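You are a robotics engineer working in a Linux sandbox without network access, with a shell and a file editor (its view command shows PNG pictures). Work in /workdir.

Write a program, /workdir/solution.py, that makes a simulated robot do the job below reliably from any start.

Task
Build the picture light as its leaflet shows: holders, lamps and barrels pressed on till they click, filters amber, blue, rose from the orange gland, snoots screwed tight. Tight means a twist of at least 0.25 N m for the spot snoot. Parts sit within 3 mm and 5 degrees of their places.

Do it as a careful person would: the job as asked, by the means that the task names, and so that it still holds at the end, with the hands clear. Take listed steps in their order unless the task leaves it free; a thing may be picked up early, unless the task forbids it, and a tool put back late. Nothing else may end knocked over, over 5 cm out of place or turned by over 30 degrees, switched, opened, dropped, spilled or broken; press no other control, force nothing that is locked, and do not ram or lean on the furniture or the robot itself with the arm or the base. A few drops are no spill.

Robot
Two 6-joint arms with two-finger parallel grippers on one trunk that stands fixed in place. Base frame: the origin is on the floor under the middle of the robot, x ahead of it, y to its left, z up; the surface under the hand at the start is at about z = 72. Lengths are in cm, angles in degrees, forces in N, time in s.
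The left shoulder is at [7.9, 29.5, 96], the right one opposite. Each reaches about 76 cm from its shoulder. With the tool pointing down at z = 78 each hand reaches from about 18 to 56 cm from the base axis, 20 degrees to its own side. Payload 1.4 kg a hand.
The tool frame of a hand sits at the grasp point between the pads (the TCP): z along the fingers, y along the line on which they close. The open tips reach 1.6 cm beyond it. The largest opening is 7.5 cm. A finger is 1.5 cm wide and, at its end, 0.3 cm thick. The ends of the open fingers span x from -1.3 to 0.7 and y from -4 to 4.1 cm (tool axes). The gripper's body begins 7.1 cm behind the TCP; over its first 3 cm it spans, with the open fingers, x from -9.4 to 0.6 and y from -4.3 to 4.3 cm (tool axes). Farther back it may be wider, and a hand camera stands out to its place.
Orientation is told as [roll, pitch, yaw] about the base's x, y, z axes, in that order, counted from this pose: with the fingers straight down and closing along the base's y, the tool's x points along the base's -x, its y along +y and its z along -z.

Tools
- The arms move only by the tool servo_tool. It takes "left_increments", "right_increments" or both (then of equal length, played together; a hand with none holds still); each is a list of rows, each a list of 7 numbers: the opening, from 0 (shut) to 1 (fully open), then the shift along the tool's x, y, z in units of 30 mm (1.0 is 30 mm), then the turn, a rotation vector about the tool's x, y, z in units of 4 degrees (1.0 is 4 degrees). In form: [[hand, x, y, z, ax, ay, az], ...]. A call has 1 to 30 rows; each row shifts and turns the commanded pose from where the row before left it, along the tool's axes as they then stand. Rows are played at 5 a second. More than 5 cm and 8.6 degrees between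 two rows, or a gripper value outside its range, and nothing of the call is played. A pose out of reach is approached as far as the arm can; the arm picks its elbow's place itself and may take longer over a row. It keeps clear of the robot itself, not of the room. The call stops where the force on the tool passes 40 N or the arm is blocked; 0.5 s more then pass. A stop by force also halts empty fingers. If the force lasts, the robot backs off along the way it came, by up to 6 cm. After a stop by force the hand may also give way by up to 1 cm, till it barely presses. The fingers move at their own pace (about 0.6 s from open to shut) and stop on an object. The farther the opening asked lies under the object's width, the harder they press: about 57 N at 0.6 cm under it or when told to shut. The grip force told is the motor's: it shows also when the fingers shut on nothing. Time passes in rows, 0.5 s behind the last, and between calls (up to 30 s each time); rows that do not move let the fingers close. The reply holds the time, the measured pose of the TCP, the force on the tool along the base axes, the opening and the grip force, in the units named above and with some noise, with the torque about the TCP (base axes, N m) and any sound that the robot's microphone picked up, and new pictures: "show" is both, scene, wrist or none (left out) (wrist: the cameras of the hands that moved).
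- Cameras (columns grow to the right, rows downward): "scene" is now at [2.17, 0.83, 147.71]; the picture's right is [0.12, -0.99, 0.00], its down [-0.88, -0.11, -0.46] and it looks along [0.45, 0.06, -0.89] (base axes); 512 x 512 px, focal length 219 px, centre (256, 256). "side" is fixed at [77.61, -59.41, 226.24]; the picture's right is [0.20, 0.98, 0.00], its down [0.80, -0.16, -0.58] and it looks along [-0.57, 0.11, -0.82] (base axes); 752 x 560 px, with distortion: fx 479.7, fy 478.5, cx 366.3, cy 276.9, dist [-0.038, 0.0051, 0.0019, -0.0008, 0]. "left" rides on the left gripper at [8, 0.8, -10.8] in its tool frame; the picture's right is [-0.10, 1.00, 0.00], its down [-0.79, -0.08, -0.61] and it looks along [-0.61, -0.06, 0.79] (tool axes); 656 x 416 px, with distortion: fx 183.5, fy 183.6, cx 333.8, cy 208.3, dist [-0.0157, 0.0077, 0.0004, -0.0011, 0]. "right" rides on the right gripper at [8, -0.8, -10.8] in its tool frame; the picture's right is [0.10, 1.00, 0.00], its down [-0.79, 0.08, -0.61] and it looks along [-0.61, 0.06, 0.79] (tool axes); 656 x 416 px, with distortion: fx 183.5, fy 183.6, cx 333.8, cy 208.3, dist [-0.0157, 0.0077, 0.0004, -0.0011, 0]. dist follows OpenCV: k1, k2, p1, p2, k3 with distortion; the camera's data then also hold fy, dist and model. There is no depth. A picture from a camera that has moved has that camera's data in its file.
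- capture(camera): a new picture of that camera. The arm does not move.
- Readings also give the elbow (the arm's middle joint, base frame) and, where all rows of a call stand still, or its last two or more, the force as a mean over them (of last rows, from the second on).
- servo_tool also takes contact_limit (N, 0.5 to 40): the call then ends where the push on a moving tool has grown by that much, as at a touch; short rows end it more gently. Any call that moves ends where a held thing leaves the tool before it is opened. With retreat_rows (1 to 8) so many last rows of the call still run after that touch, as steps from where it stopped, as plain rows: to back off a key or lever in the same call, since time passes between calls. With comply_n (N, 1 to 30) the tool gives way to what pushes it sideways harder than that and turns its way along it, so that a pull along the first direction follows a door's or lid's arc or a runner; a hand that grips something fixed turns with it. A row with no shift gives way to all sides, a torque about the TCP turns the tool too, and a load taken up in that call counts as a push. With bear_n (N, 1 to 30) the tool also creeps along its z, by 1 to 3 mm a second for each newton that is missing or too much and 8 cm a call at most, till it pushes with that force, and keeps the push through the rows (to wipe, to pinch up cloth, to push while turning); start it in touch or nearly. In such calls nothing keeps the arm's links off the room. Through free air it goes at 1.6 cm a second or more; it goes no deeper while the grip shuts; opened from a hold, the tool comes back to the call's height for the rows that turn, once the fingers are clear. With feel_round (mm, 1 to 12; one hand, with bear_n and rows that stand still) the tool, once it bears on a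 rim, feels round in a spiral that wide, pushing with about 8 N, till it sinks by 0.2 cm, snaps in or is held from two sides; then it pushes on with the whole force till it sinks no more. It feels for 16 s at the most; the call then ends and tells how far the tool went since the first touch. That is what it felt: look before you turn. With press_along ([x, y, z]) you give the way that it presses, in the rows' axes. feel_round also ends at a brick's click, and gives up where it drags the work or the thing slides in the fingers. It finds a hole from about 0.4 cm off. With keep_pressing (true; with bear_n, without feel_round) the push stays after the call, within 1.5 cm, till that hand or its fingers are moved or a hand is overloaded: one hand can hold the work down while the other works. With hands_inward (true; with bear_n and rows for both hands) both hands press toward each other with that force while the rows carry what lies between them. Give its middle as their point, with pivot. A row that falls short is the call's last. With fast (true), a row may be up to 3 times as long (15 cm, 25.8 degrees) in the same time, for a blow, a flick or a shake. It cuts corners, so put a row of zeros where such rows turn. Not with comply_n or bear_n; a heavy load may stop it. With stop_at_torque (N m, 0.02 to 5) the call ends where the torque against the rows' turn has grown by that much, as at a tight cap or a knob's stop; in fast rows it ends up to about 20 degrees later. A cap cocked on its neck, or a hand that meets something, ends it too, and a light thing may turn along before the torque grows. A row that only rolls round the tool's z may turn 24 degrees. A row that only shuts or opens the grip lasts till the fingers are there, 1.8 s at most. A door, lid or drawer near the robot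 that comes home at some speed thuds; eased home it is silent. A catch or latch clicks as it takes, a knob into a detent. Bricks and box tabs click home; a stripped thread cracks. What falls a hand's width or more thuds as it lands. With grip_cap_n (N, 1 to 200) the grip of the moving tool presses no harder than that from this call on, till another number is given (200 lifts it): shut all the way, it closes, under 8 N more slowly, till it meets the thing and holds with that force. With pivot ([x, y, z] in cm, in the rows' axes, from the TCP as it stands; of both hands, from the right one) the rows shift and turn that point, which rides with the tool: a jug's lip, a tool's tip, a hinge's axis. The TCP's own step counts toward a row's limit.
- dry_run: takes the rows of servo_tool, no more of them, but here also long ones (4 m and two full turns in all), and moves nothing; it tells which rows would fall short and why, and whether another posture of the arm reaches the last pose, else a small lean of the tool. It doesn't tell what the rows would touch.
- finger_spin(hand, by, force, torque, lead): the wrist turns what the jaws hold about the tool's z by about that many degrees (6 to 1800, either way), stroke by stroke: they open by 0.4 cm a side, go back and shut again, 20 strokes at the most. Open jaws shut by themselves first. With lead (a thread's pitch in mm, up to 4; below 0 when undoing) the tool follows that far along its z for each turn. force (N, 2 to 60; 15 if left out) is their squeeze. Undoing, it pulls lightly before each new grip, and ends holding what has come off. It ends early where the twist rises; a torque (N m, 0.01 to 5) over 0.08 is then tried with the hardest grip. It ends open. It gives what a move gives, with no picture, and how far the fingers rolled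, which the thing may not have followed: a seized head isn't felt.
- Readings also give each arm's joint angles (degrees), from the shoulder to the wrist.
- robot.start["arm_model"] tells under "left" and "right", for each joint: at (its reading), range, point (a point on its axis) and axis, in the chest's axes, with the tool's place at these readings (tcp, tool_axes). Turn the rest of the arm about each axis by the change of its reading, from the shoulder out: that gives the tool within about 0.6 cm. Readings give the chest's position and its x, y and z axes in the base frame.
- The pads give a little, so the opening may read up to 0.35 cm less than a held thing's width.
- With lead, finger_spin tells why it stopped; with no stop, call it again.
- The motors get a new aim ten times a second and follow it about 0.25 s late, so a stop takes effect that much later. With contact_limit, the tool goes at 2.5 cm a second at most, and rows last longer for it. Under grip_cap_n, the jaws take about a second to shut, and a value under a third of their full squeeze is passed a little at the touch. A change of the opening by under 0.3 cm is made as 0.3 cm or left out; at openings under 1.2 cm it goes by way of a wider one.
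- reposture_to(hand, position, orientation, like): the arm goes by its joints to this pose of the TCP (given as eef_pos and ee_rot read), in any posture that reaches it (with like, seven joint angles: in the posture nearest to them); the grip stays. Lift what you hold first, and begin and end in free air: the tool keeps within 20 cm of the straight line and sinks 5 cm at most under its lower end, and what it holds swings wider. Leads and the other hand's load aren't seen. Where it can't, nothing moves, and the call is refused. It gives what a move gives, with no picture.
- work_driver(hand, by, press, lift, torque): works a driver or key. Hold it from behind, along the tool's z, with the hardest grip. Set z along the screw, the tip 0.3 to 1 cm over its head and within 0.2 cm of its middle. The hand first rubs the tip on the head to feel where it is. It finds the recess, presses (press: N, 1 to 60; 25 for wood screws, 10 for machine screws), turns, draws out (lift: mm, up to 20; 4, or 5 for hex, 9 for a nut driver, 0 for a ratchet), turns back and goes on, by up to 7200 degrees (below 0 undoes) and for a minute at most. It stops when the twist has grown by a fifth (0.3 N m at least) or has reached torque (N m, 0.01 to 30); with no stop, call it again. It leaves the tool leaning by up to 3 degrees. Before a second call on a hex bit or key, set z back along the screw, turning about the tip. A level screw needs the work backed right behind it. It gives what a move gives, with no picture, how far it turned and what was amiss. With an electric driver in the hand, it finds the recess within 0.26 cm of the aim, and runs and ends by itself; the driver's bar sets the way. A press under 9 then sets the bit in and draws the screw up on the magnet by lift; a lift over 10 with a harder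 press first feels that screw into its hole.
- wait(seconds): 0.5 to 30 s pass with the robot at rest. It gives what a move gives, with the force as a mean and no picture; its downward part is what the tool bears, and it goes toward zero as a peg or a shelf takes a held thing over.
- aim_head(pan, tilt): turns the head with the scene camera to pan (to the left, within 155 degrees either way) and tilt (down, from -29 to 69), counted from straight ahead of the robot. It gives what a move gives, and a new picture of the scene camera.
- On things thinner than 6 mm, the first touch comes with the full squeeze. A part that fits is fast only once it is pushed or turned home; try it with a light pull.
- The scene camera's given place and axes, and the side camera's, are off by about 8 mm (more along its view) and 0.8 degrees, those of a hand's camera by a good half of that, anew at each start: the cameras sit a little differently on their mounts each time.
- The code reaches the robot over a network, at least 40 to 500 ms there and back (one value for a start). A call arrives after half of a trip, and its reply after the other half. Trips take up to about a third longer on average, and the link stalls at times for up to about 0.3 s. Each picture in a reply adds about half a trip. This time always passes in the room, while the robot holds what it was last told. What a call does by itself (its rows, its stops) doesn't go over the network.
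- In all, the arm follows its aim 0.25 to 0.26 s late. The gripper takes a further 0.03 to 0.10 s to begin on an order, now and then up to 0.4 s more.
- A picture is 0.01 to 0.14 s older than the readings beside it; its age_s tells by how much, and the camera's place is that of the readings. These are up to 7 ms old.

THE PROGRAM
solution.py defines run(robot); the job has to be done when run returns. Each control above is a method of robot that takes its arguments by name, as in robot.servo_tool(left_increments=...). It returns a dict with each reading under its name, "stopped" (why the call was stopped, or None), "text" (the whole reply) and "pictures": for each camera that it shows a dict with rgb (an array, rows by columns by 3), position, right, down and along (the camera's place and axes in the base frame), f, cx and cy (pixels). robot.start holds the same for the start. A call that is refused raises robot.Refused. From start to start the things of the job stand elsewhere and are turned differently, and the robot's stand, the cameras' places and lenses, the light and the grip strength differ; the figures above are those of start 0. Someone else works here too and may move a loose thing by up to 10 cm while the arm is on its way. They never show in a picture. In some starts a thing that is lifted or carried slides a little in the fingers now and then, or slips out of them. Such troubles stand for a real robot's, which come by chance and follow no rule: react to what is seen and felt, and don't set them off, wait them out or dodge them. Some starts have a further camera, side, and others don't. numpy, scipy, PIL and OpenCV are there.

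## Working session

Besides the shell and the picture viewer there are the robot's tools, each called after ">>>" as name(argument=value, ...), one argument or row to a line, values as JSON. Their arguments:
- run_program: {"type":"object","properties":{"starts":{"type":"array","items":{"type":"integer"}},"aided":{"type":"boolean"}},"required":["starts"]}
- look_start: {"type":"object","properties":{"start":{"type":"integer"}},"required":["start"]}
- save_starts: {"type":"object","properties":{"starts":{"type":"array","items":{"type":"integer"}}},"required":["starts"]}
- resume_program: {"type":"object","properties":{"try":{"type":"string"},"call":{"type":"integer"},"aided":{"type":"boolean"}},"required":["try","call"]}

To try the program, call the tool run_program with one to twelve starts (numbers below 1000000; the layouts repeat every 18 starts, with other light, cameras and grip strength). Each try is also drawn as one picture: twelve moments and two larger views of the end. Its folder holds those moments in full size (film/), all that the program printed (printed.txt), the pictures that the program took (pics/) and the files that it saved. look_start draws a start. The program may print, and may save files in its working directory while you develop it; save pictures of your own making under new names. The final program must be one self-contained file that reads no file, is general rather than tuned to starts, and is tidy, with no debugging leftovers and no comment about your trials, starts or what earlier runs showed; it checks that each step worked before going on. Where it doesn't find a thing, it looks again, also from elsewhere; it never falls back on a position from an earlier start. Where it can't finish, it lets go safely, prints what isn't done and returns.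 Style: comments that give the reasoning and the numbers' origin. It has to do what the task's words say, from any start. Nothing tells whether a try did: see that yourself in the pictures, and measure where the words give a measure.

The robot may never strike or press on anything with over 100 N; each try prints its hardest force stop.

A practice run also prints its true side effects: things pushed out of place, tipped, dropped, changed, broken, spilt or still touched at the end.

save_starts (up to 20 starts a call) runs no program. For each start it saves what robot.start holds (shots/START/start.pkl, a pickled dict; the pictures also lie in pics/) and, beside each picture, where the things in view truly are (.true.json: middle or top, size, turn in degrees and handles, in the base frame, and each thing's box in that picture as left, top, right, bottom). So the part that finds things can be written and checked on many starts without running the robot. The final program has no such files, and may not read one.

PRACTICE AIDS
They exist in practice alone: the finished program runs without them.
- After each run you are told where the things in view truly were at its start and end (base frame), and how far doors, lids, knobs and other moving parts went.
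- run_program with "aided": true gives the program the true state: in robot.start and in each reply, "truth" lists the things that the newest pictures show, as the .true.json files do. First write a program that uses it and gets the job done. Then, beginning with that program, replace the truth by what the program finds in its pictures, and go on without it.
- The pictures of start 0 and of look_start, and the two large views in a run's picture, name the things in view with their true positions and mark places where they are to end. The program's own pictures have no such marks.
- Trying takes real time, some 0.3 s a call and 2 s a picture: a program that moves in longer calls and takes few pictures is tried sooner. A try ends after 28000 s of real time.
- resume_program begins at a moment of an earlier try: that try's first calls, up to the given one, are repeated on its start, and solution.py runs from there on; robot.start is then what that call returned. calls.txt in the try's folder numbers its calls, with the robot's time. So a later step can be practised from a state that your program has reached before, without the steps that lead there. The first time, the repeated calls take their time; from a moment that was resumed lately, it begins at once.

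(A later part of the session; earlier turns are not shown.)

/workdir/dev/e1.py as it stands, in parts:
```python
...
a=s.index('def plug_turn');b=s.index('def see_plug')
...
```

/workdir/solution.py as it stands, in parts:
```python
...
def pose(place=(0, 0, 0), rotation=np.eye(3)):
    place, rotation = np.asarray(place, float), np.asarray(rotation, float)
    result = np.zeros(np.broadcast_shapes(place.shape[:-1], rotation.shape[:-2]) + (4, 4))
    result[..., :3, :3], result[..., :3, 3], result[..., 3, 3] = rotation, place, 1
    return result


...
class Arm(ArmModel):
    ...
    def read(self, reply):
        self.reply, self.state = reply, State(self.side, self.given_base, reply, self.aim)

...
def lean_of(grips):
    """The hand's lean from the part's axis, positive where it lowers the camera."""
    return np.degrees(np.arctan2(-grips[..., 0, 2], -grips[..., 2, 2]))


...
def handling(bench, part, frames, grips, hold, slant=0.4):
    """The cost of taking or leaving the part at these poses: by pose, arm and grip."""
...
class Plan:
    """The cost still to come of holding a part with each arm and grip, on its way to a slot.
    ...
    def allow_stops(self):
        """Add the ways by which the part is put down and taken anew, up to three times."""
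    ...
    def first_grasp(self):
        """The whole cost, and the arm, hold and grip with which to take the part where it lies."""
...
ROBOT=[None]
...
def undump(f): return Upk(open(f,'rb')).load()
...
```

```bash
cd /workdir; sed -n '/^\[84[0-9] /,$p' runs/045_start105/out.txt | grep -vE "round|reach|width 5|stroke" | cut -c1-170 | head -120
```

```text
[843 1868s] draw [0.09 0.23 0.28 0.28 0.32 0.42 0.34]  bar74.5 y-91 der77.6 y-93 oot85.6 y32 rel82.1 y-73
[846 1875s] CHECKPOINT n14 call 846
[852 1889s] seen 1 -0.0 [-0.61 -0.55 -0.  ] [ 0. -0.  0.]
[861 1903s] seen 3 -0.02 [-0.37  0.26  0.  ] [-0. -0.  0.]
[861 1903s] TROUBLE the snoot is not where it was 
[870 1920s] socket fits [(np.float64(0.0), np.float64(0.0), np.float64(0.0)), (np.float64(0.0), np.float64(13.0), np.float64(0.53))]
[870 1920s] on socket? 2 0.0
[874 1931s] seen 1 0.41 [ 0.04 -0.01 -0.02] [-0.   -0.01 -0.  ]
[878 1940s] held snoot [1.15 1.08] lean -4.7 moved [-0.03 -0.03  0.01]
[878 1940s] stop? 5.0 inf [36.16 33.38 73.2 ] 0
[882 1944s] held snoot [1.15 1.08] lean -4.6 moved [-0.   -0.    0.01]
[883 1949s] put down [-0.37 -0.09 -0.11]
[886 1955s] seen 1 0.53 [-0.02 -0.04 -0.04] [-0.03 -0.01 -0.  ]
[890 1961s] seen 1 0.52 [ 0.01 -0.01 -0.03] [-0.03 -0.01 -0.  ]
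[894 1970s] held snoot [1.15 1.08] lean -4.5 moved [-0.05 -0.04  0.01]
[894 1970s] stop? 5.0 inf [36.16 33.38 73.2 ] 0
[898 1974s] held snoot [1.15 1.08] lean -4.5 moved [-0.01  0.    0.02]
[899 1978s] put down [-0.16 -0.1  -0.09]
[902 1984s] seen 1 0.54 [-0.11  0.03 -0.04] [-0.01 -0.01  0.  ]
[906 1992s] seen 1 0.55 [ 0.02 -0.01 -0.03] [-0.02  0.    0.  ]
[910 2001s] held snoot [1.15 1.08] lean -4.8 moved [ 0.04 -0.04  0.02]
[910 2001s] stop? 5.0 inf [36.16 33.38 73.2 ] 0
[914 2004s] held snoot [1.15 1.08] lean -4.8 moved [-0.01 -0.    0.02]
[915 2008s] put down [-0.05 -0.09 -0.03]
[918 2014s] seen 1 0.52 [-0.07 -0.02 -0.03] [-0.02  0.01 -0.  ]
[922 2021s] seen 1 0.57 [-0.03 -0.02 -0.03] [-0.04 -0.04  0.  ]
[926 2030s] held snoot [1.15 1.08] lean -4.8 moved [ 0.01 -0.04  0.03]
[926 2030s] stop? 5.1 inf [36.16 33.38 73.2 ] 0
[930 2033s] held snoot [1.15 1.08] lean -4.8 moved [-0.01 -0.    0.03]
[931 2038s] put down [-0.21 -0.05 -0.05]
[934 2043s] seen 1 0.55 [-0.07  0.01 -0.04] [-0.03 -0.02 -0.  ]
[938 2050s] seen 1 0.57 [ 0.02  0.02 -0.02] [-0.04  0.01 -0.  ]
[942 2060s] held snoot [1.15 1.08] lean -4.8 moved [ 0.1  -0.03  0.03]
[942 2060s] stop? 5.1 inf [36.16 33.38 73.2 ] 0
[946 2063s] held snoot [1.15 1.08] lean -4.8 moved [-0.01 -0.    0.03]
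[947 2067s] put down [-0.14  0.03 -0.06]
[950 2073s] seen 1 0.54 [-0.08  0.07 -0.04] [-0.02  0.02 -0.  ]
[954 2080s] seen 1 0.53 [ 0.01 -0.01 -0.03] [-0.03 -0.04  0.  ]
[959 2094s] held snoot [1.15 1.08] lean -4.2 moved [-0.02 -0.03  0.03]
[959 2094s] stop? 5.0 inf [36.16 33.38 73.2 ] 0
[963 2097s] held snoot [1.15 1.08] lean -4.2 moved [-0.01 -0.01  0.03]
[964 2102s] put down [-0.04  0.07 -0.04]
[967 2107s] seen 1 0.55 [-0.09 -0.03 -0.04] [-0.02 -0.01 -0.  ]
[971 2115s] seen 1 0.58 [ 0.01 -0.02 -0.03] [-0.02 -0.03  0.  ]
[975 2124s] held snoot [1.15 1.08] lean -4.7 moved [ 0.04 -0.03  0.04]
[975 2124s] stop? 5.2 inf [36.16 33.38 73.2 ] 0
[979 2127s] held snoot [1.15 1.08] lean -4.7 moved [-0.02 -0.    0.03]
[980 2132s] put down [-0.1   0.05 -0.02]
[983 2138s] seen 1 0.56 [-0.08  0.01 -0.04] [-0.04 -0.02 -0.  ]
[987 2144s] seen 1 0.57 [-0.01 -0.02 -0.03] [-0.03 -0.01 -0.  ]
[991 2153s] held snoot [1.15 1.08] lean -4.6 moved [ 0.08 -0.03  0.03]
[991 2153s] stop? 5.0 inf [36.16 33.38 73.2 ] 0
[995 2156s] held snoot [1.15 1.08] lean -4.6 moved [-0.01 -0.    0.02]
[996 2161s] put down [ 0.01  0.01 -0.04]
[999 2167s] seen 1 0.55 [-0.03 -0.03 -0.04] [-0.03 -0.01 -0.  ]
[1003 2175s] seen 1 0.55 [-0.02 -0.02 -0.04] [-0.05 -0.03 -0.  ]
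[1008 2188s] held snoot [1.15 1.08] lean -4.2 moved [-0.04 -0.03  0.02]
[1008 2188s] stop? 5.0 inf [36.16 33.38 73.2 ] 0
[1012 2191s] held snoot [1.15 1.08] lean -4.2 moved [-0.01 -0.    0.02]
[1013 2196s] put down [-0.17 -0.06 -0.06]
[1016 2202s] seen 1 0.54 [-0.09  0.02 -0.03] [-0.01  0.01 -0.  ]
[1020 2209s] seen 1 0.53 [-0.01 -0.03 -0.03] [-0.02 -0.02  0.  ]
[1024 2218s] held snoot [1.15 1.08] lean -4.8 moved [ 0.03 -0.03  0.03]
[1024 2218s] stop? 5.1 inf [36.16 33.38 73.2 ] 0
[1028 2222s] held snoot [1.15 1.08] lean -4.8 moved [-0.01 -0.    0.02]
[1029 2226s] put down [ 0.02 -0.01 -0.07]
[1032 2232s] seen 1 0.54 [ 0.13  0.28 -0.04] [-0.02  0.01 -0.  ]
[1036 2239s] seen 1 0.54 [ 0.01 -0.01 -0.03] [-0.05 -0.02 -0.  ]
[1040 2248s] held snoot [1.15 1.08] lean -4.6 moved [ 0.02 -0.03  0.02]
[1040 2248s] stop? 4.9 inf [36.16 33.38 73.2 ] 0
[1044 2251s] held snoot [1.15 1.08] lean -4.6 moved [-0.01 -0.    0.01]
[1045 2256s] put down [-0.2   0.04 -0.09]
[1048 2261s] seen 1 0.55 [-0.07  0.12 -0.04] [-0.03  0.    0.  ]
[1052 2267s] seen 1 0.55 [-0.   -0.02 -0.03] [-0.04 -0.02  0.  ]
[1057 2281s] held snoot [1.15 1.08] lean -4.7 moved [ 0.05 -0.03  0.03]
[1057 2281s] stop? 5.0 inf [36.16 33.38 73.2 ] 0
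[1061 2284s] held snoot [1.15 1.08] lean -4.7 moved [-0.01 -0.    0.02]
[1062 2288s] put down [-0.05  0.15 -0.08]
[1065 2293s] seen 1 0.54 [-0.08  0.05 -0.04] [-0.02 -0.01  0.  ]
[1069 2301s] seen 1 0.58 [-0.   -0.   -0.03] [-0.03 -0.02  0.  ]
[1073 2310s] held snoot [1.15 1.08] lean -4.6 moved [ 0.12 -0.04  0.04]
[1073 2310s] stop? 5.1 inf [36.16 33.38 73.2 ] 0
[1077 2313s] held snoot [1.15 1.08] lean -4.6 moved [-0.01 -0.01  0.02]
[1078 2318s] put down [-0.13  0.12 -0.07]
[1081 2324s] seen 1 0.55 [-0.12  0.01 -0.04] [-0.02  0.01 -0.  ]
[1085 2331s] seen 1 0.54 [-0.01 -0.02 -0.03] [-0.03 -0.02  0.  ]
[1089 2340s] held snoot [1.15 1.08] lean -5.1 moved [ 0.03 -0.03  0.02]
[1089 2340s] stop? 5.1 inf [36.16 33.38 73.2 ] 0
[1093 2343s] held snoot [1.15 1.08] lean -5.1 moved [-0.01 -0.    0.01]
[1094 2347s] put down [ 0.07 -0.02 -0.08]
[1097 2353s] seen 1 0.56 [-0.12  0.04 -0.04] [-0.03 -0.02 -0.  ]
[1101 2360s] seen 1 0.55 [ 0.01 -0.   -0.03] [-0.01 -0.02  0.  ]
[1105 2369s] held snoot [1.15 1.08] lean -5.2 moved [ 0.02 -0.04  0.02]
[1105 2369s] stop? 4.9 inf [36.16 33.38 73.2 ] 0
[1109 2372s] held snoot [1.15 1.08] lean -5.2 moved [-0.01 -0.    0.01]
[1110 2377s] put down [-0.06  0.   -0.09]
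[1113 2383s] seen 1 0.53 [-0.11  0.07 -0.04] [-0.01 -0.01 -0.  ]
[1117 2390s] seen 1 0.55 [-0.02 -0.02 -0.03] [ 0.   -0.01  0.  ]
[1121 2399s] held snoot [1.15 1.08] lean -4.9 moved [ 0.01 -0.03  0.02]
[1121 2399s] stop? 5.0 inf [36.16 33.38 73.2 ] 0
[1125 2402s] held snoot [1.15 1.08] lean -4.9 moved [-0.01 -0.    0.01]
[1126 2406s] put down [ 0.04  0.1  -0.11]
[1129 2412s] seen 1 0.54 [ 0.01  0.03 -0.04] [-0.01  0.01  0.  ]
[1133 2420s] seen 1 0.54 [-0.   -0.01 -0.03] [-0.04 -0.02  0.  ]
[1137 2429s] held snoot [1.15 1.08] lean -4.6 moved [ 0.06 -0.03  0.04]
[1137 2429s] stop? 4.9 inf [36.16 33.38 73.2 ] 0
[1141 2432s] held snoot [1.15 1.08] lean -4.6 moved [-0.02 -0.01  0.03]
[1142 2437s] put down [-0.02  0.01 -0.03]
[1145 2443s] seen 1 0.52 [-0.01 -0.07 -0.03] [-0.01  0.02 -0.  ]
[1149 2449s] seen 1 0.56 [ 0.   -0.01 -0.02] [-0.02 -0.02  0.  ]
[1154 2462s] held snoot [1.15 1.08] lean -4.4 moved [ 0.07 -0.03  0.02]
[1154 2462s] stop? 5.0 inf [36.16 33.38 73.2 ] 0
[1158 2466s] held snoot [1.15 1.08] lean -4.5 moved [-0.01 -0.    0.01]
[1159 2470s] put down [-0.1  -0.03 -0.03]
[1162 2475s] seen 1 0.55 [-0.09  0.06 -0.03] [-0.01 -0.02 -0.  ]
[1166 2483s] seen 1 0.57 [-0.02 -0.03 -0.03] [-0.05 -0.03 -0.  ]
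[1171 2496s] held snoot [1.15 1.08] lean -4.4 moved [ 0.04 -0.03  0.03]
[1171 2496s] stop? 4.9 inf [36.16 33.38 73.2 ] 0
[1175 2500s] held snoot [1.15 1.08] lean -4.4 moved [-0.01 -0.01  0.03]
[1176 2504s] put down [ 0.14 -0.1  -0.08]
```

```bash
cd /workdir; cat dev/fake1.py; cat dev/src/25_shapes.py dev/src/27_hand.py; grep -n "def laid_flat" -A22 dev/src/*.py
```

```text
"""kinematic stand-in from a 'found' checkpoint, with seeing stubbed out: catches crashes and dead ends of the planner"""
import pickle,sys,os,time,numpy as np
os.makedirs('/tmp/fk',exist_ok=True);os.chdir('/tmp/fk')
exec(compile(open('/tmp/fk/sol.py').read(),'solution.py','exec'))
np.set_printoptions(precision=1,suppress=True)
run_=sys.argv[1];log=pickle.load(open(f'/workdir/runs/{run_}/log.pkl','rb'))
class Fake:
    class Refused(Exception):pass
    def __init__(s):
        s.start=log[0]['rep'];s.T={k:read_pose(s.start,k) for k in('left','right')};s.t=0;s.w={'left':7.5,'right':7.5};s.txt=''
    def rep(s):
        r=dict(s.start);r['text']=s.txt;s.txt='';r['stopped']=None;r['time_s']=s.t;NOW[0]=s.t
        for k,T in s.T.items():
            r[k+'_eef_pos']=T[:3,3].tolist();r[k+'_ee_rot']=Rotation.from_matrix(T[:3,:3]@FINGERS_DOWN).as_euler('xyz',degrees=True).tolist();r[k+'_width']=s.w[k];r[k+'_grip_force']=50*(s.w[k]<6 and getattr(s,'shut',0))
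        return r
    def servo_tool(s,**kw):
        for a in B.arms:
            k=a.side
            for r in np.array(kw.get(k+'_increments',[])):
                assert 0<=r[0]<=1 and np.linalg.norm(r[1:4])*3<=5 and np.linalg.norm(r[4:])*4<=8.6,r
                s.T[k]=s.T[k]@pose(r[1:4]*3,from_vector(r[4:]*4));s.t+=.2;s.w[k]=max(r[0]*7.5,WID[0]);s.shut=r[0]==0
        s.t+=.8
        return s.rep()
    def __getattr__(s,n):
        if n=='shut' or n.startswith('__'): raise AttributeError
        return lambda **kw:s.rep()
WID=[0];f=ROBOT[0]=Fake();_,B,order=undump(f'/workdir/runs/{run_}/found.ck');BENCH[0]=B
FRICTION[:]=1e-3;SPRINGS*=1000
for a in B.arms: a.robot=f;a.aim=None;a.read(f.start);a.aim=a.state.read;a.friction=FRICTION.copy();a.lags=FRICTION.copy()
_,C,V=(lambda G:(exec(open('/workdir/dev/lib.py').read(),G),G['loadcal']('/workdir/runs/'+run_,('cal','survey','close')))[1])({'__name__':'x'})
W=[]
for v in V:
    w=View.__new__(View);w.__dict__.update(v.__dict__);w.arm=B.arms[v.arm.side=='right'];w.place(v.camera);w.tag=v.entry['tag'];W.append(w)
B.around=[*surroundings(B.board),*(find_leaflet(B,[v for v in W if v.tag!='close'],p) for p in LEAFLETS)]
if B.missing: find_parts_=find_parts;views_of=lambda *a,**k:[];find_parts(B,fitted(B,W[-60:]));print('missing',B.missing)
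_note=note
def note(*a):
    if a[0] in('FETCH','TROUBLE','stop?','MOUNT','sweep','GAVE UP','ALL DONE','leaflet'): print('[%.0fs]'%f.t,*a,flush=True)
look_round=lambda *a,**k:None;recognise=lambda *a:True;after_step=lambda s:None
_take=take
def take(b,a,p,h,*r): WID[0]=h.width;_take(b,a,p,h,*r)
def _sight(s): s.sightline=unit(s.part[:3,3]-(s.arm.tool@s.arm.mount)[:3,3])
Mounting.sight=_sight;_press=Mounting.press
def _p(s,n): f.txt='snap';return _press(s,n)
Mounting.press=_p;Search.learn=lambda s,r:1;plug_turn=lambda v,l:(1,np.random.default_rng(int(f.t)).uniform(0,180))
Stage.inspect=lambda s,slot,*a:[B.look_at(B.arms[0],B.stations[slot][s.kind].middle,17,25,0)]
Screwing.twist=property(lambda s:1. if s.snoot.turned>900 else 0);_st=Screwing.stroke;Screwing.stroke=lambda s:_st(s) or s.snoot.turned>900
Arm.view=lambda s:View(s,f.start['pictures'][s.side],s.state)
t0=time.time();job(f,B,order,int(sys.argv[2]));print('cpu',round(time.time()-t0))


# All sizes were measured by fitting these models to close pictures of the parts.
TABLE_TOP, BOARD_TOP, BAR_HEIGHT, PITCH = 72.0, 73.2, 2.6, 11.0


def rack(x, width, slot_length, slot_width):
    slots = [block(slot_length, slot_width, 0.05, 2, HOLE, at=(x, y - 0.38)) for y in (-9.42, 0, 9.42)]
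    return block(width, 25.8, 0, 1.12, RACK, holes=slots, at=(x, -0.38))


def filter_shape(colour):
    return [cylinder(4.0, 0, 0.6, colour), cylinder(4.7, 0.6, 1.4, colour)]


SHAPES = {
    "board": [block(79.7, 31.75, -1.2, 0, WOOD), rack(34.5, 6.0, 4.15, 1.78), rack(-25.97, 3.92, 1.76, 1.13)],
    "desk": [block(91, 39.5, -2, -1.19, TABLE, at=(1, -1.75)), block(14, 48, -2, -1.2, MAT, at=(50.5, 2.5))],
    "feeder": [block(12, 11.8, -1.2, 6.2, MAT), block(6, 9, 6.2, 6.3, WHITE, at=(0, -3.85))],
    "stamp": [block(4.4, 5.6, -1.2, 1.2, WOOD)], "pastels": [block(4.8, 8.5, -1.2, 1, MAT, WHITE)],
    "leaflet": [Solid([(x, y + back, z) for x in (-21.25, 21.25) for y, z in ((0, -1.1), (16, 25.3)) for back in (0, 0.1)], WHITE)],
    "gland": [block(1.6, 1.3, 0.65, 1.95, GLAND, at=(-17.3, 0))],
    "bar": [block(33, 6.8, 0, BAR_HEIGHT, GREY, WHITE,
                  [block(4.08, 1.69, 1.4, 3, HOLE, at=(x, 0)) for x in (-PITCH, 0, PITCH)])],
    "holder": [block(4.0, 1.5, 0, 1.2, BLACK), block(5.2, 2.5, 1.2, 2.5, BLACK), cylinder(1.4, 2.5, 4, METAL),
               cylinder(5, 4, 5, BLACK), cylinder(4.05, 5, 5.95, WHITE, holes=[block(1.72, 1.0, 5, 7, HOLE)])],
    "lamp": [block(1.58, 1.0, 0.4, 1.0, WHITE), cylinder(2.2, 0.99, 1, DULL),
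             drum([(2.2, 1), (3.15, 2.2), (3.45, 3.2), (3.45, 3.49)], METAL),
             cylinder(3.05, 3.2, 3.5, WHITE), cylinder(0.85, 3.2, 3.51, LED),
             *(block(0.12, 0.12, 0, 0.4, METAL, at=(x, 0)) for x in (-0.265, 0.265))],
    "barrel": [cylinder(5, 0, 4.95, WHITE, holes=[cylinder(4.25, -1, 6, HOLE)])],
    "amber": filter_shape(AMBER), "blue": filter_shape(BLUE), "rose": filter_shape(ROSE),
    "snoot": [drum([(5.73, 0), (5.73, 2), (4.7, 2.4)], BLACK,
                   holes=[cylinder(4.1, -1, 5, BLACK), cylinder(5.2, -1, 1.8, BLACK)]),
              cylinder(4.7, 2.4, 3.6, BLACK, holes=[cylinder(4.1, -1, 5, BLACK)])]}
# From afar the lamp's bright rim is too thin to tell from its face, and inside the tubes it is too dark to see the floor.
FAR_SHAPES = {
    **SHAPES,
    "lamp": [SHAPES["lamp"][0], SHAPES["lamp"][4], drum([(2.2, 1), (3.15, 2.2), (3.45, 3.2), (3.45, 3.5)], METAL, WHITE)],
    "barrel": [cylinder(5, 0, 4.95, WHITE, holes=[cylinder(4.25, -1, 2.4, HOLE), cylinder(4.25, 2.5, 6, HOLE)])],
    "snoot": [drum([(5.73, 0), (5.73, 2), (4.7, 2.4)], BLACK), cylinder(4.7, 2.4, 3.6, BLACK)]}
# A lamp that lies on its face mirrors the floor all round.
FACE_DOWN = [[SHAPES["lamp"][0], cylinder(2.2, 0.99, 1, GREY), drum([(2.2, 1), (3.15, 2.2), (3.45, 3.2), (3.45, 3.5)], floor)]
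             for floor in (TABLE, WOOD)]


def as_seen(kind, frame, shapes=SHAPES):
    face_down = kind == "lamp" and frame[2, 2] < -0.9
    return Thing(kind, frame, FACE_DOWN[int(frame[2, 3] - 3.5 > BOARD_TOP - 0.6)] if face_down else shapes[kind])

FULL_OPENING = 7.5
FINGER = np.array([(0.7, 0, 1.6), (-0.9, 0, 1.6), (0.7, 0.35, 1.6), (-0.9, 0.35, 1.6),
                   (0.7, 0, -7), (0.7, 2.4, -6), (-9.3, 0, -5.8), (-9.3, 2.4, -5.8)])
HAND_BODY = [block(10, 9.6, -10.1, -7.1, HAND, at=(-4.4, 0)), block(6.4, 6.4, -20, -10, HAND, at=(-4.4, 0)),
             block(3, 3.6, -13.4, -9.8, HAND, at=(8.6, 0)), block(9, 2, -13.6, -11.6, HAND, at=(3, 0))]


def hand_solids(width):
    return [Solid((FINGER + [0, width / 2, 0]) * [1, side, 1], HAND) for side in (-1, 1)] + HAND_BODY


def outline(solids, spacing):
    """Points along the edges of the solids."""
    points = [np.linspace(first, last, int(np.linalg.norm(last - first) / spacing) + 2)
              for solid in solids for first, last in solid.edge_ends]
    points = np.concatenate(points)
    return points[np.sort(np.unique(np.round(points / (0.25 * spacing)), axis=0, return_index=True)[1])]


FINGER_POINTS = outline([Solid(FINGER, HAND)], 1.5)
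# Besides the edges, the body's face between the fingers, which a part could poke into.
BODY_POINTS = np.concatenate([outline(HAND_BODY, 3.0), [(x, y, -7.1) for x in (-6, -3) for y in (-1.6, 1.6)]])


def finger_points(width):
    finger = FINGER_POINTS + [0, width / 2, 0]
    return np.concatenate([finger, finger * [1, -1, 1]])


def hand_points(width):
    return np.concatenate([finger_points(width), BODY_POINTS])


# The upper arm, forearm and wrist, each in the frame of the joint that it follows.
LIMBS = {1: [block(8, 9, -4, 30, HAND)],
         2: [block(31, 8, -3, 10, HAND, at=(12.5, 0))],
         3: [block(8, 9, -11, 4, HAND)],
         4: [block(9, 7, -6, 4, HAND)]}
LIMB_BALLS = {2: np.array([[16, 0, 6], [20, 0, 6]]), 3: np.array([[0, 0, 0], [0, 0, -4]]), 4: np.zeros((1, 3))}
dev/src/82_find.py:134:def laid_flat(bench, part):
dev/src/82_find.py-135-    """The part's pose in the nearest of its ways to rest on a level floor."""
dev/src/82_find.py-136-    axis, middle = part.frame[:3, 2], part.middle
dev/src/82_find.py-137-    miss = min((tilt - angle_between(axis, Z) for tilt, _, _ in RESTS[part.kind]), key=abs)
dev/src/82_find.py-138-    frame = pose(middle, from_vector(miss * unit(np.cross(Z, axis)))) @ pose(-middle) @ part.frame
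dev/src/82_find.py-139-    corners = apply(frame, part.corners)
dev/src/82_find.py-140-    floors = floor_under(bench, corners[corners[:, 2] < corners[:, 2].min() + 0.3])
dev/src/82_find.py-141-    return shifted(frame, (np.percentile(floors, 70) - corners[:, 2].min()) * Z)
dev/src/82_find.py-142-
dev/src/82_find.py-143-
dev/src/82_find.py-144-def tipped(bench, part, frame):
dev/src/82_find.py-145-    """The part's pose when it stands with one side on a step of the floor and the other below it."""
dev/src/82_find.py-146-    points = outline(part.solids, 0.25)
dev/src/82_find.py-147-    for _ in range(3):
dev/src/82_find.py-148-        middle, corners = part.at(frame).middle, apply(frame, points)
dev/src/82_find.py-149-        floors, levers = floor_under(bench, corners), corners[:, :2] - middle[:2]
dev/src/82_find.py-150-        # The lowest place for its weight, put a little to the low side, with no corner under the floor.
dev/src/82_find.py-151-        downhill = -unit((floors - floors.mean()) @ levers)
dev/src/82_find.py-152-        rise, *slopes = linprog([1, *(0.8 * downhill)], -np.c_[np.ones(len(levers)), levers], corners[:, 2] - floors,
dev/src/82_find.py-153-                                bounds=[(None, None), (-0.3, 0.3), (-0.3, 0.3)]).x
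dev/src/82_find.py-154-        frame = pose(middle + rise * Z, from_vector(np.degrees([slopes[1], -slopes[0], 0]))) @ pose(-middle) @ frame
dev/src/82_find.py-155-    return frame
dev/src/82_find.py-156-
```

```bash
cd /workdir; cat dev/xdo.py; grep -h "FETCH snoot" runs/044_start*/out.txt runs/045_start*/out.txt | awk '{$1="";$2="";print}' | cut -c1-100 | sort | uniq | awk 'NR%3==0' | head -50
```

```text
def fetch1(B,kind,slot):
    G=holds(kind);best=[]
    for p in B.loose:
        if p.kind==kind and p.frame[2,2]>.99:
            pl=Plan(B,p,slot,G);c=pl.picks();best.append((c.min(),len(best),pl,*np.unravel_index(c.argmin(),c.shape)))
    c,_,pl,k,g=min(best);arm=B.arms[k];p=pl.part;note('FETCH',kind,arm.side,p.frame[:3,3],'cost',round(c,1),'lean',lean_of(G[g]))
    arm.opening=pick_opening(kind);B.travel(arm,backward(arm.base,shifted(p.frame@inverse(G[g]),APPROACH*Z)))
    v=look_round(B,arm);f=p.frame.copy();q=fit_things([v],[p],B.scene(),LYING[:5]+(LYING[5] if kind in KEYED else .01,),(8,6,4,3,2,1.5));note('seen',round(q,2),p.frame[:3,3]-f[:3,3],to_vector(p.frame[:3,:3]@f[:3,:3].T))
    take(B,arm,p,G[g])
    if kind=='lamp': see_plug(B,arm)
    c,t=seat_costs(B,arm,kind,slot,p.grip[None]);note('seat cost',c,t)
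    return Mounting(B,arm,slot,t[0])
def done(B,M):
    p=M.arm.held;p.frame=M.seat;B.stations[M.slot][p.kind]=p;let_go(M.arm);r=M.arm.robot.capture(camera=M.arm.side);note('TRUTH',truth_near(r,p.frame[:3,3]))
def tr(arm,c):
    r=arm.reply;o=''
    for t in r.get('truth',[]):
        if t['name']=='ceiling bar' or (NAMES.get(t['name']) in('snoot','barrel','holder') and np.hypot(*(np.array(t['centre'][:2])-c[:2]))<2): o+=' %s%.1f y%.0f'%(t['name'][-3:],t['centre'][2],t['yaw'])
    return o
def about(c,deg,tool): return pose(c)@pose(rotation=turn(2,deg))@pose(-c)@tool
def twist(arm,c):
    s=arm.state;return s.torque[2]+np.cross(arm.tool[:3,3]-c,s.force)[2]/100
def truth_all(B):
    T={}
    for e in LOG:
        for t in e['rep'].get('truth',[]): T[(t['name'],tuple(np.round(np.array(t['centre'])/1.5)))]=t
    T=list(T.values());b=[t for t in T if t['name']=='ceiling bar'][-1]
    M=B.bar.frame@pose(rotation=turn(2,180*(b['yaw']>0)))@inverse(pose([*b['centre'][:2],BOARD_TOP],turn(2,b['yaw']))@pose([.9,0,0]))
    return [(NAMES[t['name']],apply(M,np.array([t['centre']]))[0],t.get('tilt') or 0,t['yaw']) for t in T if t['name'] in NAMES]
def compare(B):
    T=truth_all(B);o=[]
    for p in B.loose:
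        k,c,t,y=min(T,key=lambda t:np.linalg.norm(t[1]-p.middle));e=np.linalg.norm(c-p.middle);dt=angle_between(p.frame[:3,2],Z)-t
        if k!=p.kind or e>.4 or abs(dt)>2 or t>5: o.append('%s%s t%d e%.1f dt%.0f'%('' if k==p.kind else 'WRONG ',p.kind,t,e,dt))
    note('RESULT',' | '.join(o),'MISSING',B.missing)
LIMIT=3600
def after_step(stage):
    if NOW[0]>LIMIT: raise RuntimeError('dev time limit')
    B=stage.bench;n=sum(p.fast for p in B.built)
    if not any(a.held for a in B.arms) and n!=getattr(B,'nck',0):
        B.nck=n;checkpoint('n%d'%n,B.order)
def job(robot,B,order,upto=7):
    if order is None: order=prepare(B)
    B.order=order
    if RESUME:
        for a in B.arms: a.forget_aim()
    if not B.built: clear_behind(B)
    for st in stages_for(B,order)[:upto]:
        if not st.carry_out(): note('GAVE UP',st.kind);empty_hands(st);return
    for a in B.arms: B.clear_away(a)
    note('ALL DONE')
Bench.last_place=None;Arm.clicks=0
Arm.task=None;Arm.failed=[]
Bench.bar_lost=False
def _ga(s,n):
    if n=='friction': s.friction=FRICTION.copy();return s.friction
    raise AttributeError(n)
Arm.__getattr__=_ga
Bench.order=None
  FETCH snoot [ 34.69 -18.2 74.96] tilt 0 slot 2 right cost 1.0 lean 15.0 width 5.58
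  FETCH snoot [ 41.38 -14.29 74.99] tilt 0 slot 2 right cost 0.7 lean 15.0 width 5.58
  FETCH snoot [23.17 41.87 74.97] tilt 0 slot 2 left cost 4.7 lean -15.0 width 5.58
  FETCH snoot [26.1 39.1 74.99] tilt 0 slot 1 left cost 1.0 lean 15.0 width 5.58
  FETCH snoot [27.96 9.13 75.01] tilt 0 slot 1 right cost 0.8 lean 15.0 width 5.58
  FETCH snoot [29.32 32.26 75.06] tilt 0 slot 2 left cost 3.8 lean -5.0 width 5.58
  FETCH snoot [32.35 1.4 75. ] tilt 0 slot 2 right cost 0.7 lean 15.0 width 5.58
  FETCH snoot [32.62 34.08 74.98] tilt 0 slot 0 left cost 0.8 lean 15.0 width 5.58
  FETCH snoot [32.82 31.72 74.97] tilt 0 slot 1 left cost 1.2 lean 25.0 width 5.58
  FETCH snoot [32.9 31.77 74.78] tilt 0 slot 1 left cost 4.1 lean -5.0 width 5.58
  FETCH snoot [34.03 5.54 74.95] tilt 0 slot 2 right cost 1.0 lean 15.0 width 5.58
  FETCH snoot [34.54 28.08 74.98] tilt 0 slot 0 left cost 0.7 lean 15.0 width 5.58
  FETCH snoot [34.77 36.97 74.9 ] tilt 0 slot 0 left cost 1.2 lean 15.0 width 5.58
  FETCH snoot [34.93 35.18 75.02] tilt 0 slot 0 left cost 1.0 lean 25.0 width 5.58
  FETCH snoot [35.31 6.41 74.96] tilt 0 slot 1 right cost 2.6 lean 25.0 width 5.58
  FETCH snoot [35.88 33.34 74.96] tilt 0 slot 2 left cost 5.3 lean -5.0 width 5.58
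  FETCH snoot [35.9 33.35 74.97] tilt 0 slot 2 left cost 5.3 lean -5.0 width 5.58
  FETCH snoot [35.94 33.47 74.96] tilt 0 slot 2 left cost 5.3 lean -5.0 width 5.58
  FETCH snoot [35.97 33.4 74.97] tilt 0 slot 2 left cost 5.3 lean -5.0 width 5.58
  FETCH snoot [36.03 33.42 74.96] tilt 0 slot 2 left cost 5.3 lean -5.0 width 5.58
  FETCH snoot [36.04 33.58 74.96] tilt 0 slot 2 left cost 5.3 lean -5.0 width 5.58
  FETCH snoot [36.14 33.32 74.97] tilt 0 slot 2 left cost 5.3 lean -5.0 width 5.58
  FETCH snoot [36.21 33.5 74.96] tilt 0 slot 2 left cost 5.3 lean -5.0 width 5.58
  FETCH snoot [36.33 36.73 74.93] tilt 0 slot 0 left cost 0.7 lean 15.0 width 5.58
  FETCH snoot [38.21 45.11 74.85] tilt 0 slot 0 left cost 0.8 lean 15.0 width 5.58
  FETCH snoot [39.41 5.5 74.96] tilt 0 slot 0 left cost 5.0 lean 5.0 width 5.58
  FETCH snoot [39.57 5.62 74.95] tilt 0 slot 0 left cost 5.0 lean 5.0 width 5.58
  FETCH snoot [39.67 5.32 74.95] tilt 0 slot 0 left cost 5.0 lean 5.0 width 5.58
  FETCH snoot [39.72 5.54 74.95] tilt 0 slot 0 left cost 5.0 lean 5.0 width 5.58
  FETCH snoot [39.78 5.56 74.94] tilt 0 slot 0 left cost 5.0 lean 5.0 width 5.58
  FETCH snoot [40.54 34.08 74.94] tilt 0 slot 0 left cost 5.0 lean -5.0 width 5.58
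  FETCH snoot [40.69 33.93 74.95] tilt 0 slot 0 left cost 5.0 lean -5.0 width 5.58
  FETCH snoot [40.87 34.09 74.94] tilt 0 slot 0 left cost 5.0 lean -5.0 width 5.58
  FETCH snoot [41.38 40.51 74.7 ] tilt 23 slot 2 left cost 3.5 lean 45.0 width 5.58
  FETCH snoot [41.47 36.17 74.85] tilt 0 slot 0 left cost 1.0 lean 15.0 width 5.58
  FETCH snoot [41.92 41.04 74.56] tilt 21 slot 1 left cost 2.9 lean 35.0 width 5.58
  FETCH snoot [42.77 26.97 74.94] tilt 0 slot 0 left cost 0.7 lean 15.0 width 5.58
  FETCH snoot [43.26 40.17 74.76] tilt 23 slot 2 left cost 3.6 lean 45.0 width 5.58
  FETCH snoot [45.11 4.05 85.85] tilt 0 slot 2 right cost 0.8 lean 25.0 width 5.58
  FETCH snoot [46.15 30.79 74.86] tilt 0 slot 1 left cost 5.2 lean 5.0 width 5.58
  FETCH snoot [47.21 42.79 74.9 ] tilt 0 slot 1 left cost 0.7 lean 15.0 width 5.58
  FETCH snoot [49.77 41.81 74.66] tilt 19 slot 2 left cost 3.5 lean 45.0 width 5.58
  FETCH snoot [50.41 42.47 74.94] tilt 0 slot 0 left cost 0.7 lean 15.0 width 5.58
  FETCH snoot [51.37 19.16 75. ] tilt 0 slot 1 left cost 1.2 lean 25.0 width 5.58
  FETCH snoot [55.15 40.72 74.72] tilt 0 slot 2 left cost 4.8 lean -5.0 width 5.58
  FETCH snoot [56.18 34.35 74.99] tilt 0 slot 0 left cost 0.7 lean 15.0 width 5.58
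  FETCH snoot [57.42 35.51 75.02] tilt 0 slot 2 left cost 5.4 lean 15.0 width 5.58
  FETCH snoot [61.93 33.69 74.84] tilt 0 slot 0 left cost inf lean -175.0 width 5.58
  FETCH snoot [61.97 33.69 74.79] tilt 0 slot 0 left cost 8.0 lean -25.0 width 5.58
```

```bash
cd /workdir; ls runs/045_start105 | head -30; cat > /tmp/rp1.py <<'E'
import pickle,sys,os,time,numpy as np
os.chdir('/tmp/fk')
exec(compile(open('/workdir/solution.py').read(),'solution.py','exec'))
np.set_printoptions(precision=2,suppress=True,linewidth=200)
ROBOT[0]=None
def load(run,ck):
    _,B,order=undump(f'/workdir/runs/{run}/{ck}.ck');BENCH[0]=B;return B
B=load('045_start105','n14')
print([(p.kind,p.middle) for p in B.loose]);print([list(s) for s in B.stations])
p=B.loose[0]
for z in (0,-.04):
    p.frame=pose([36.0,33.4,73.2+z])
    pl=Plan(B,p,2)
    L=lean_of(pl.grips).round()
    print('seat',{l:pl.costs[:,L==l].min(1) for l in np.unique(L) if -30<l<60})
    picks=handling(B,p,p.frame[None],pl.grips,pl.hold)[0]
    print('pick',{l:picks[:,L==l].min(1) for l in np.unique(L) if -30<l<60})
    print(pl.first_grasp()[0]);pl.allow_stops();c,a,h,g=pl.first_grasp();print(c,a.side,lean_of(g))
    k=pl.onward.argsort()[:8];print(np.c_[pl.stops[k,:3,3],pl.stops[k,2,2],pl.onward[k]])
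E
OMP_NUM_THREADS=1 python3 /tmp/rp1.py
```

```text
cal.pkl
calls.txt
film
film.png
found.ck
log.pkl
n1.ck
n10.ck
n11.ck
n12.ck
n13.ck
n14.ck
n2.ck
n3.ck
n4.ck
n5.ck
n6.ck
n7.ck
n8.ck
n9.ck
out.txt
pics
printed.txt
solution.py
[('snoot', array([32.55, 34.07, 74.81]))]
[['holder', 'lamp', 'barrel', 'amber', 'snoot'], ['holder', 'lamp', 'barrel', 'blue', 'snoot'], ['holder', 'lamp', 'barrel', 'rose']]
seat {np.float64(-25.0): array([inf, inf]), np.float64(-15.0): array([inf, inf]), np.float64(-5.0): array([inf, inf]), np.float64(5.0): array([ inf, 1.95]), np.float64(15.0): array([ inf, 0.12]), np.float64(25.0): array([ inf, 0.23]), np.float64(35.0): array([0.89, 0.93]), np.float64(45.0): array([2.71, 2.79]), np.float64(55.0): array([inf, inf])}
pick {np.float64(-25.0): array([0.66,  inf]), np.float64(-15.0): array([0.39,  inf]), np.float64(-5.0): array([0.25,  inf]), np.float64(5.0): array([0.27,  inf]), np.float64(15.0): array([0.48,  inf]), np.float64(25.0): array([0.79,  inf]), np.float64(35.0): array([1.25,  inf]), np.float64(45.0): array([inf, inf]), np.float64(55.0): array([inf, inf])}
2.1331766044579035
2.1331766044579035 left 35.0
[[ 41.34 -26.7   73.2    1.     3.1 ]
 [ 35.34 -26.62  73.2    1.     3.13]
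 [ 29.34 -26.53  73.2    1.     3.27]
 [ 23.87  12.54  73.2    1.     4.53]
 [ 36.16  33.38  73.2    1.     4.62]
 [ 23.79   6.55  73.2    1.     4.86]
 [ 23.71   0.55  73.2    1.     5.25]
 [ 23.63  -5.45  73.2    1.     5.71]]
seat {np.float64(-25.0): array([inf, inf]), np.float64(-15.0): array([inf, inf]), np.float64(-5.0): array([inf, inf]), np.float64(5.0): array([ inf, 1.95]), np.float64(15.0): array([ inf, 0.12]), np.float64(25.0): array([ inf, 0.23]), np.float64(35.0): array([0.89, 0.93]), np.float64(45.0): array([2.71, 2.79]), np.float64(55.0): array([inf, inf])}
pick {np.float64(-25.0): array([0.7, inf]), np.float64(-15.0): array([0.43,  inf]), np.float64(-5.0): array([0.28,  inf]), np.float64(5.0): array([0.3, inf]), np.float64(15.0): array([0.53,  inf]), np.float64(25.0): array([0.87,  inf]), np.float64(35.0): array([inf, inf]), np.float64(45.0): array([inf, inf]), np.float64(55.0): array([inf, inf])}
inf
5.144184839046133 left -5.0
[[ 41.34 -26.7   73.2    1.     3.1 ]
 [ 35.34 -26.62  73.2    1.     3.13]
 [ 29.34 -26.53  73.2    1.     3.27]
 [ 23.87  12.54  73.2    1.     4.53]
 [ 36.16  33.38  73.2    1.     4.62]
 [ 23.79   6.55  73.2    1.     4.86]
 [ 23.71   0.55  73.2    1.     5.25]
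 [ 23.63  -5.45  73.2    1.     5.71]]
```

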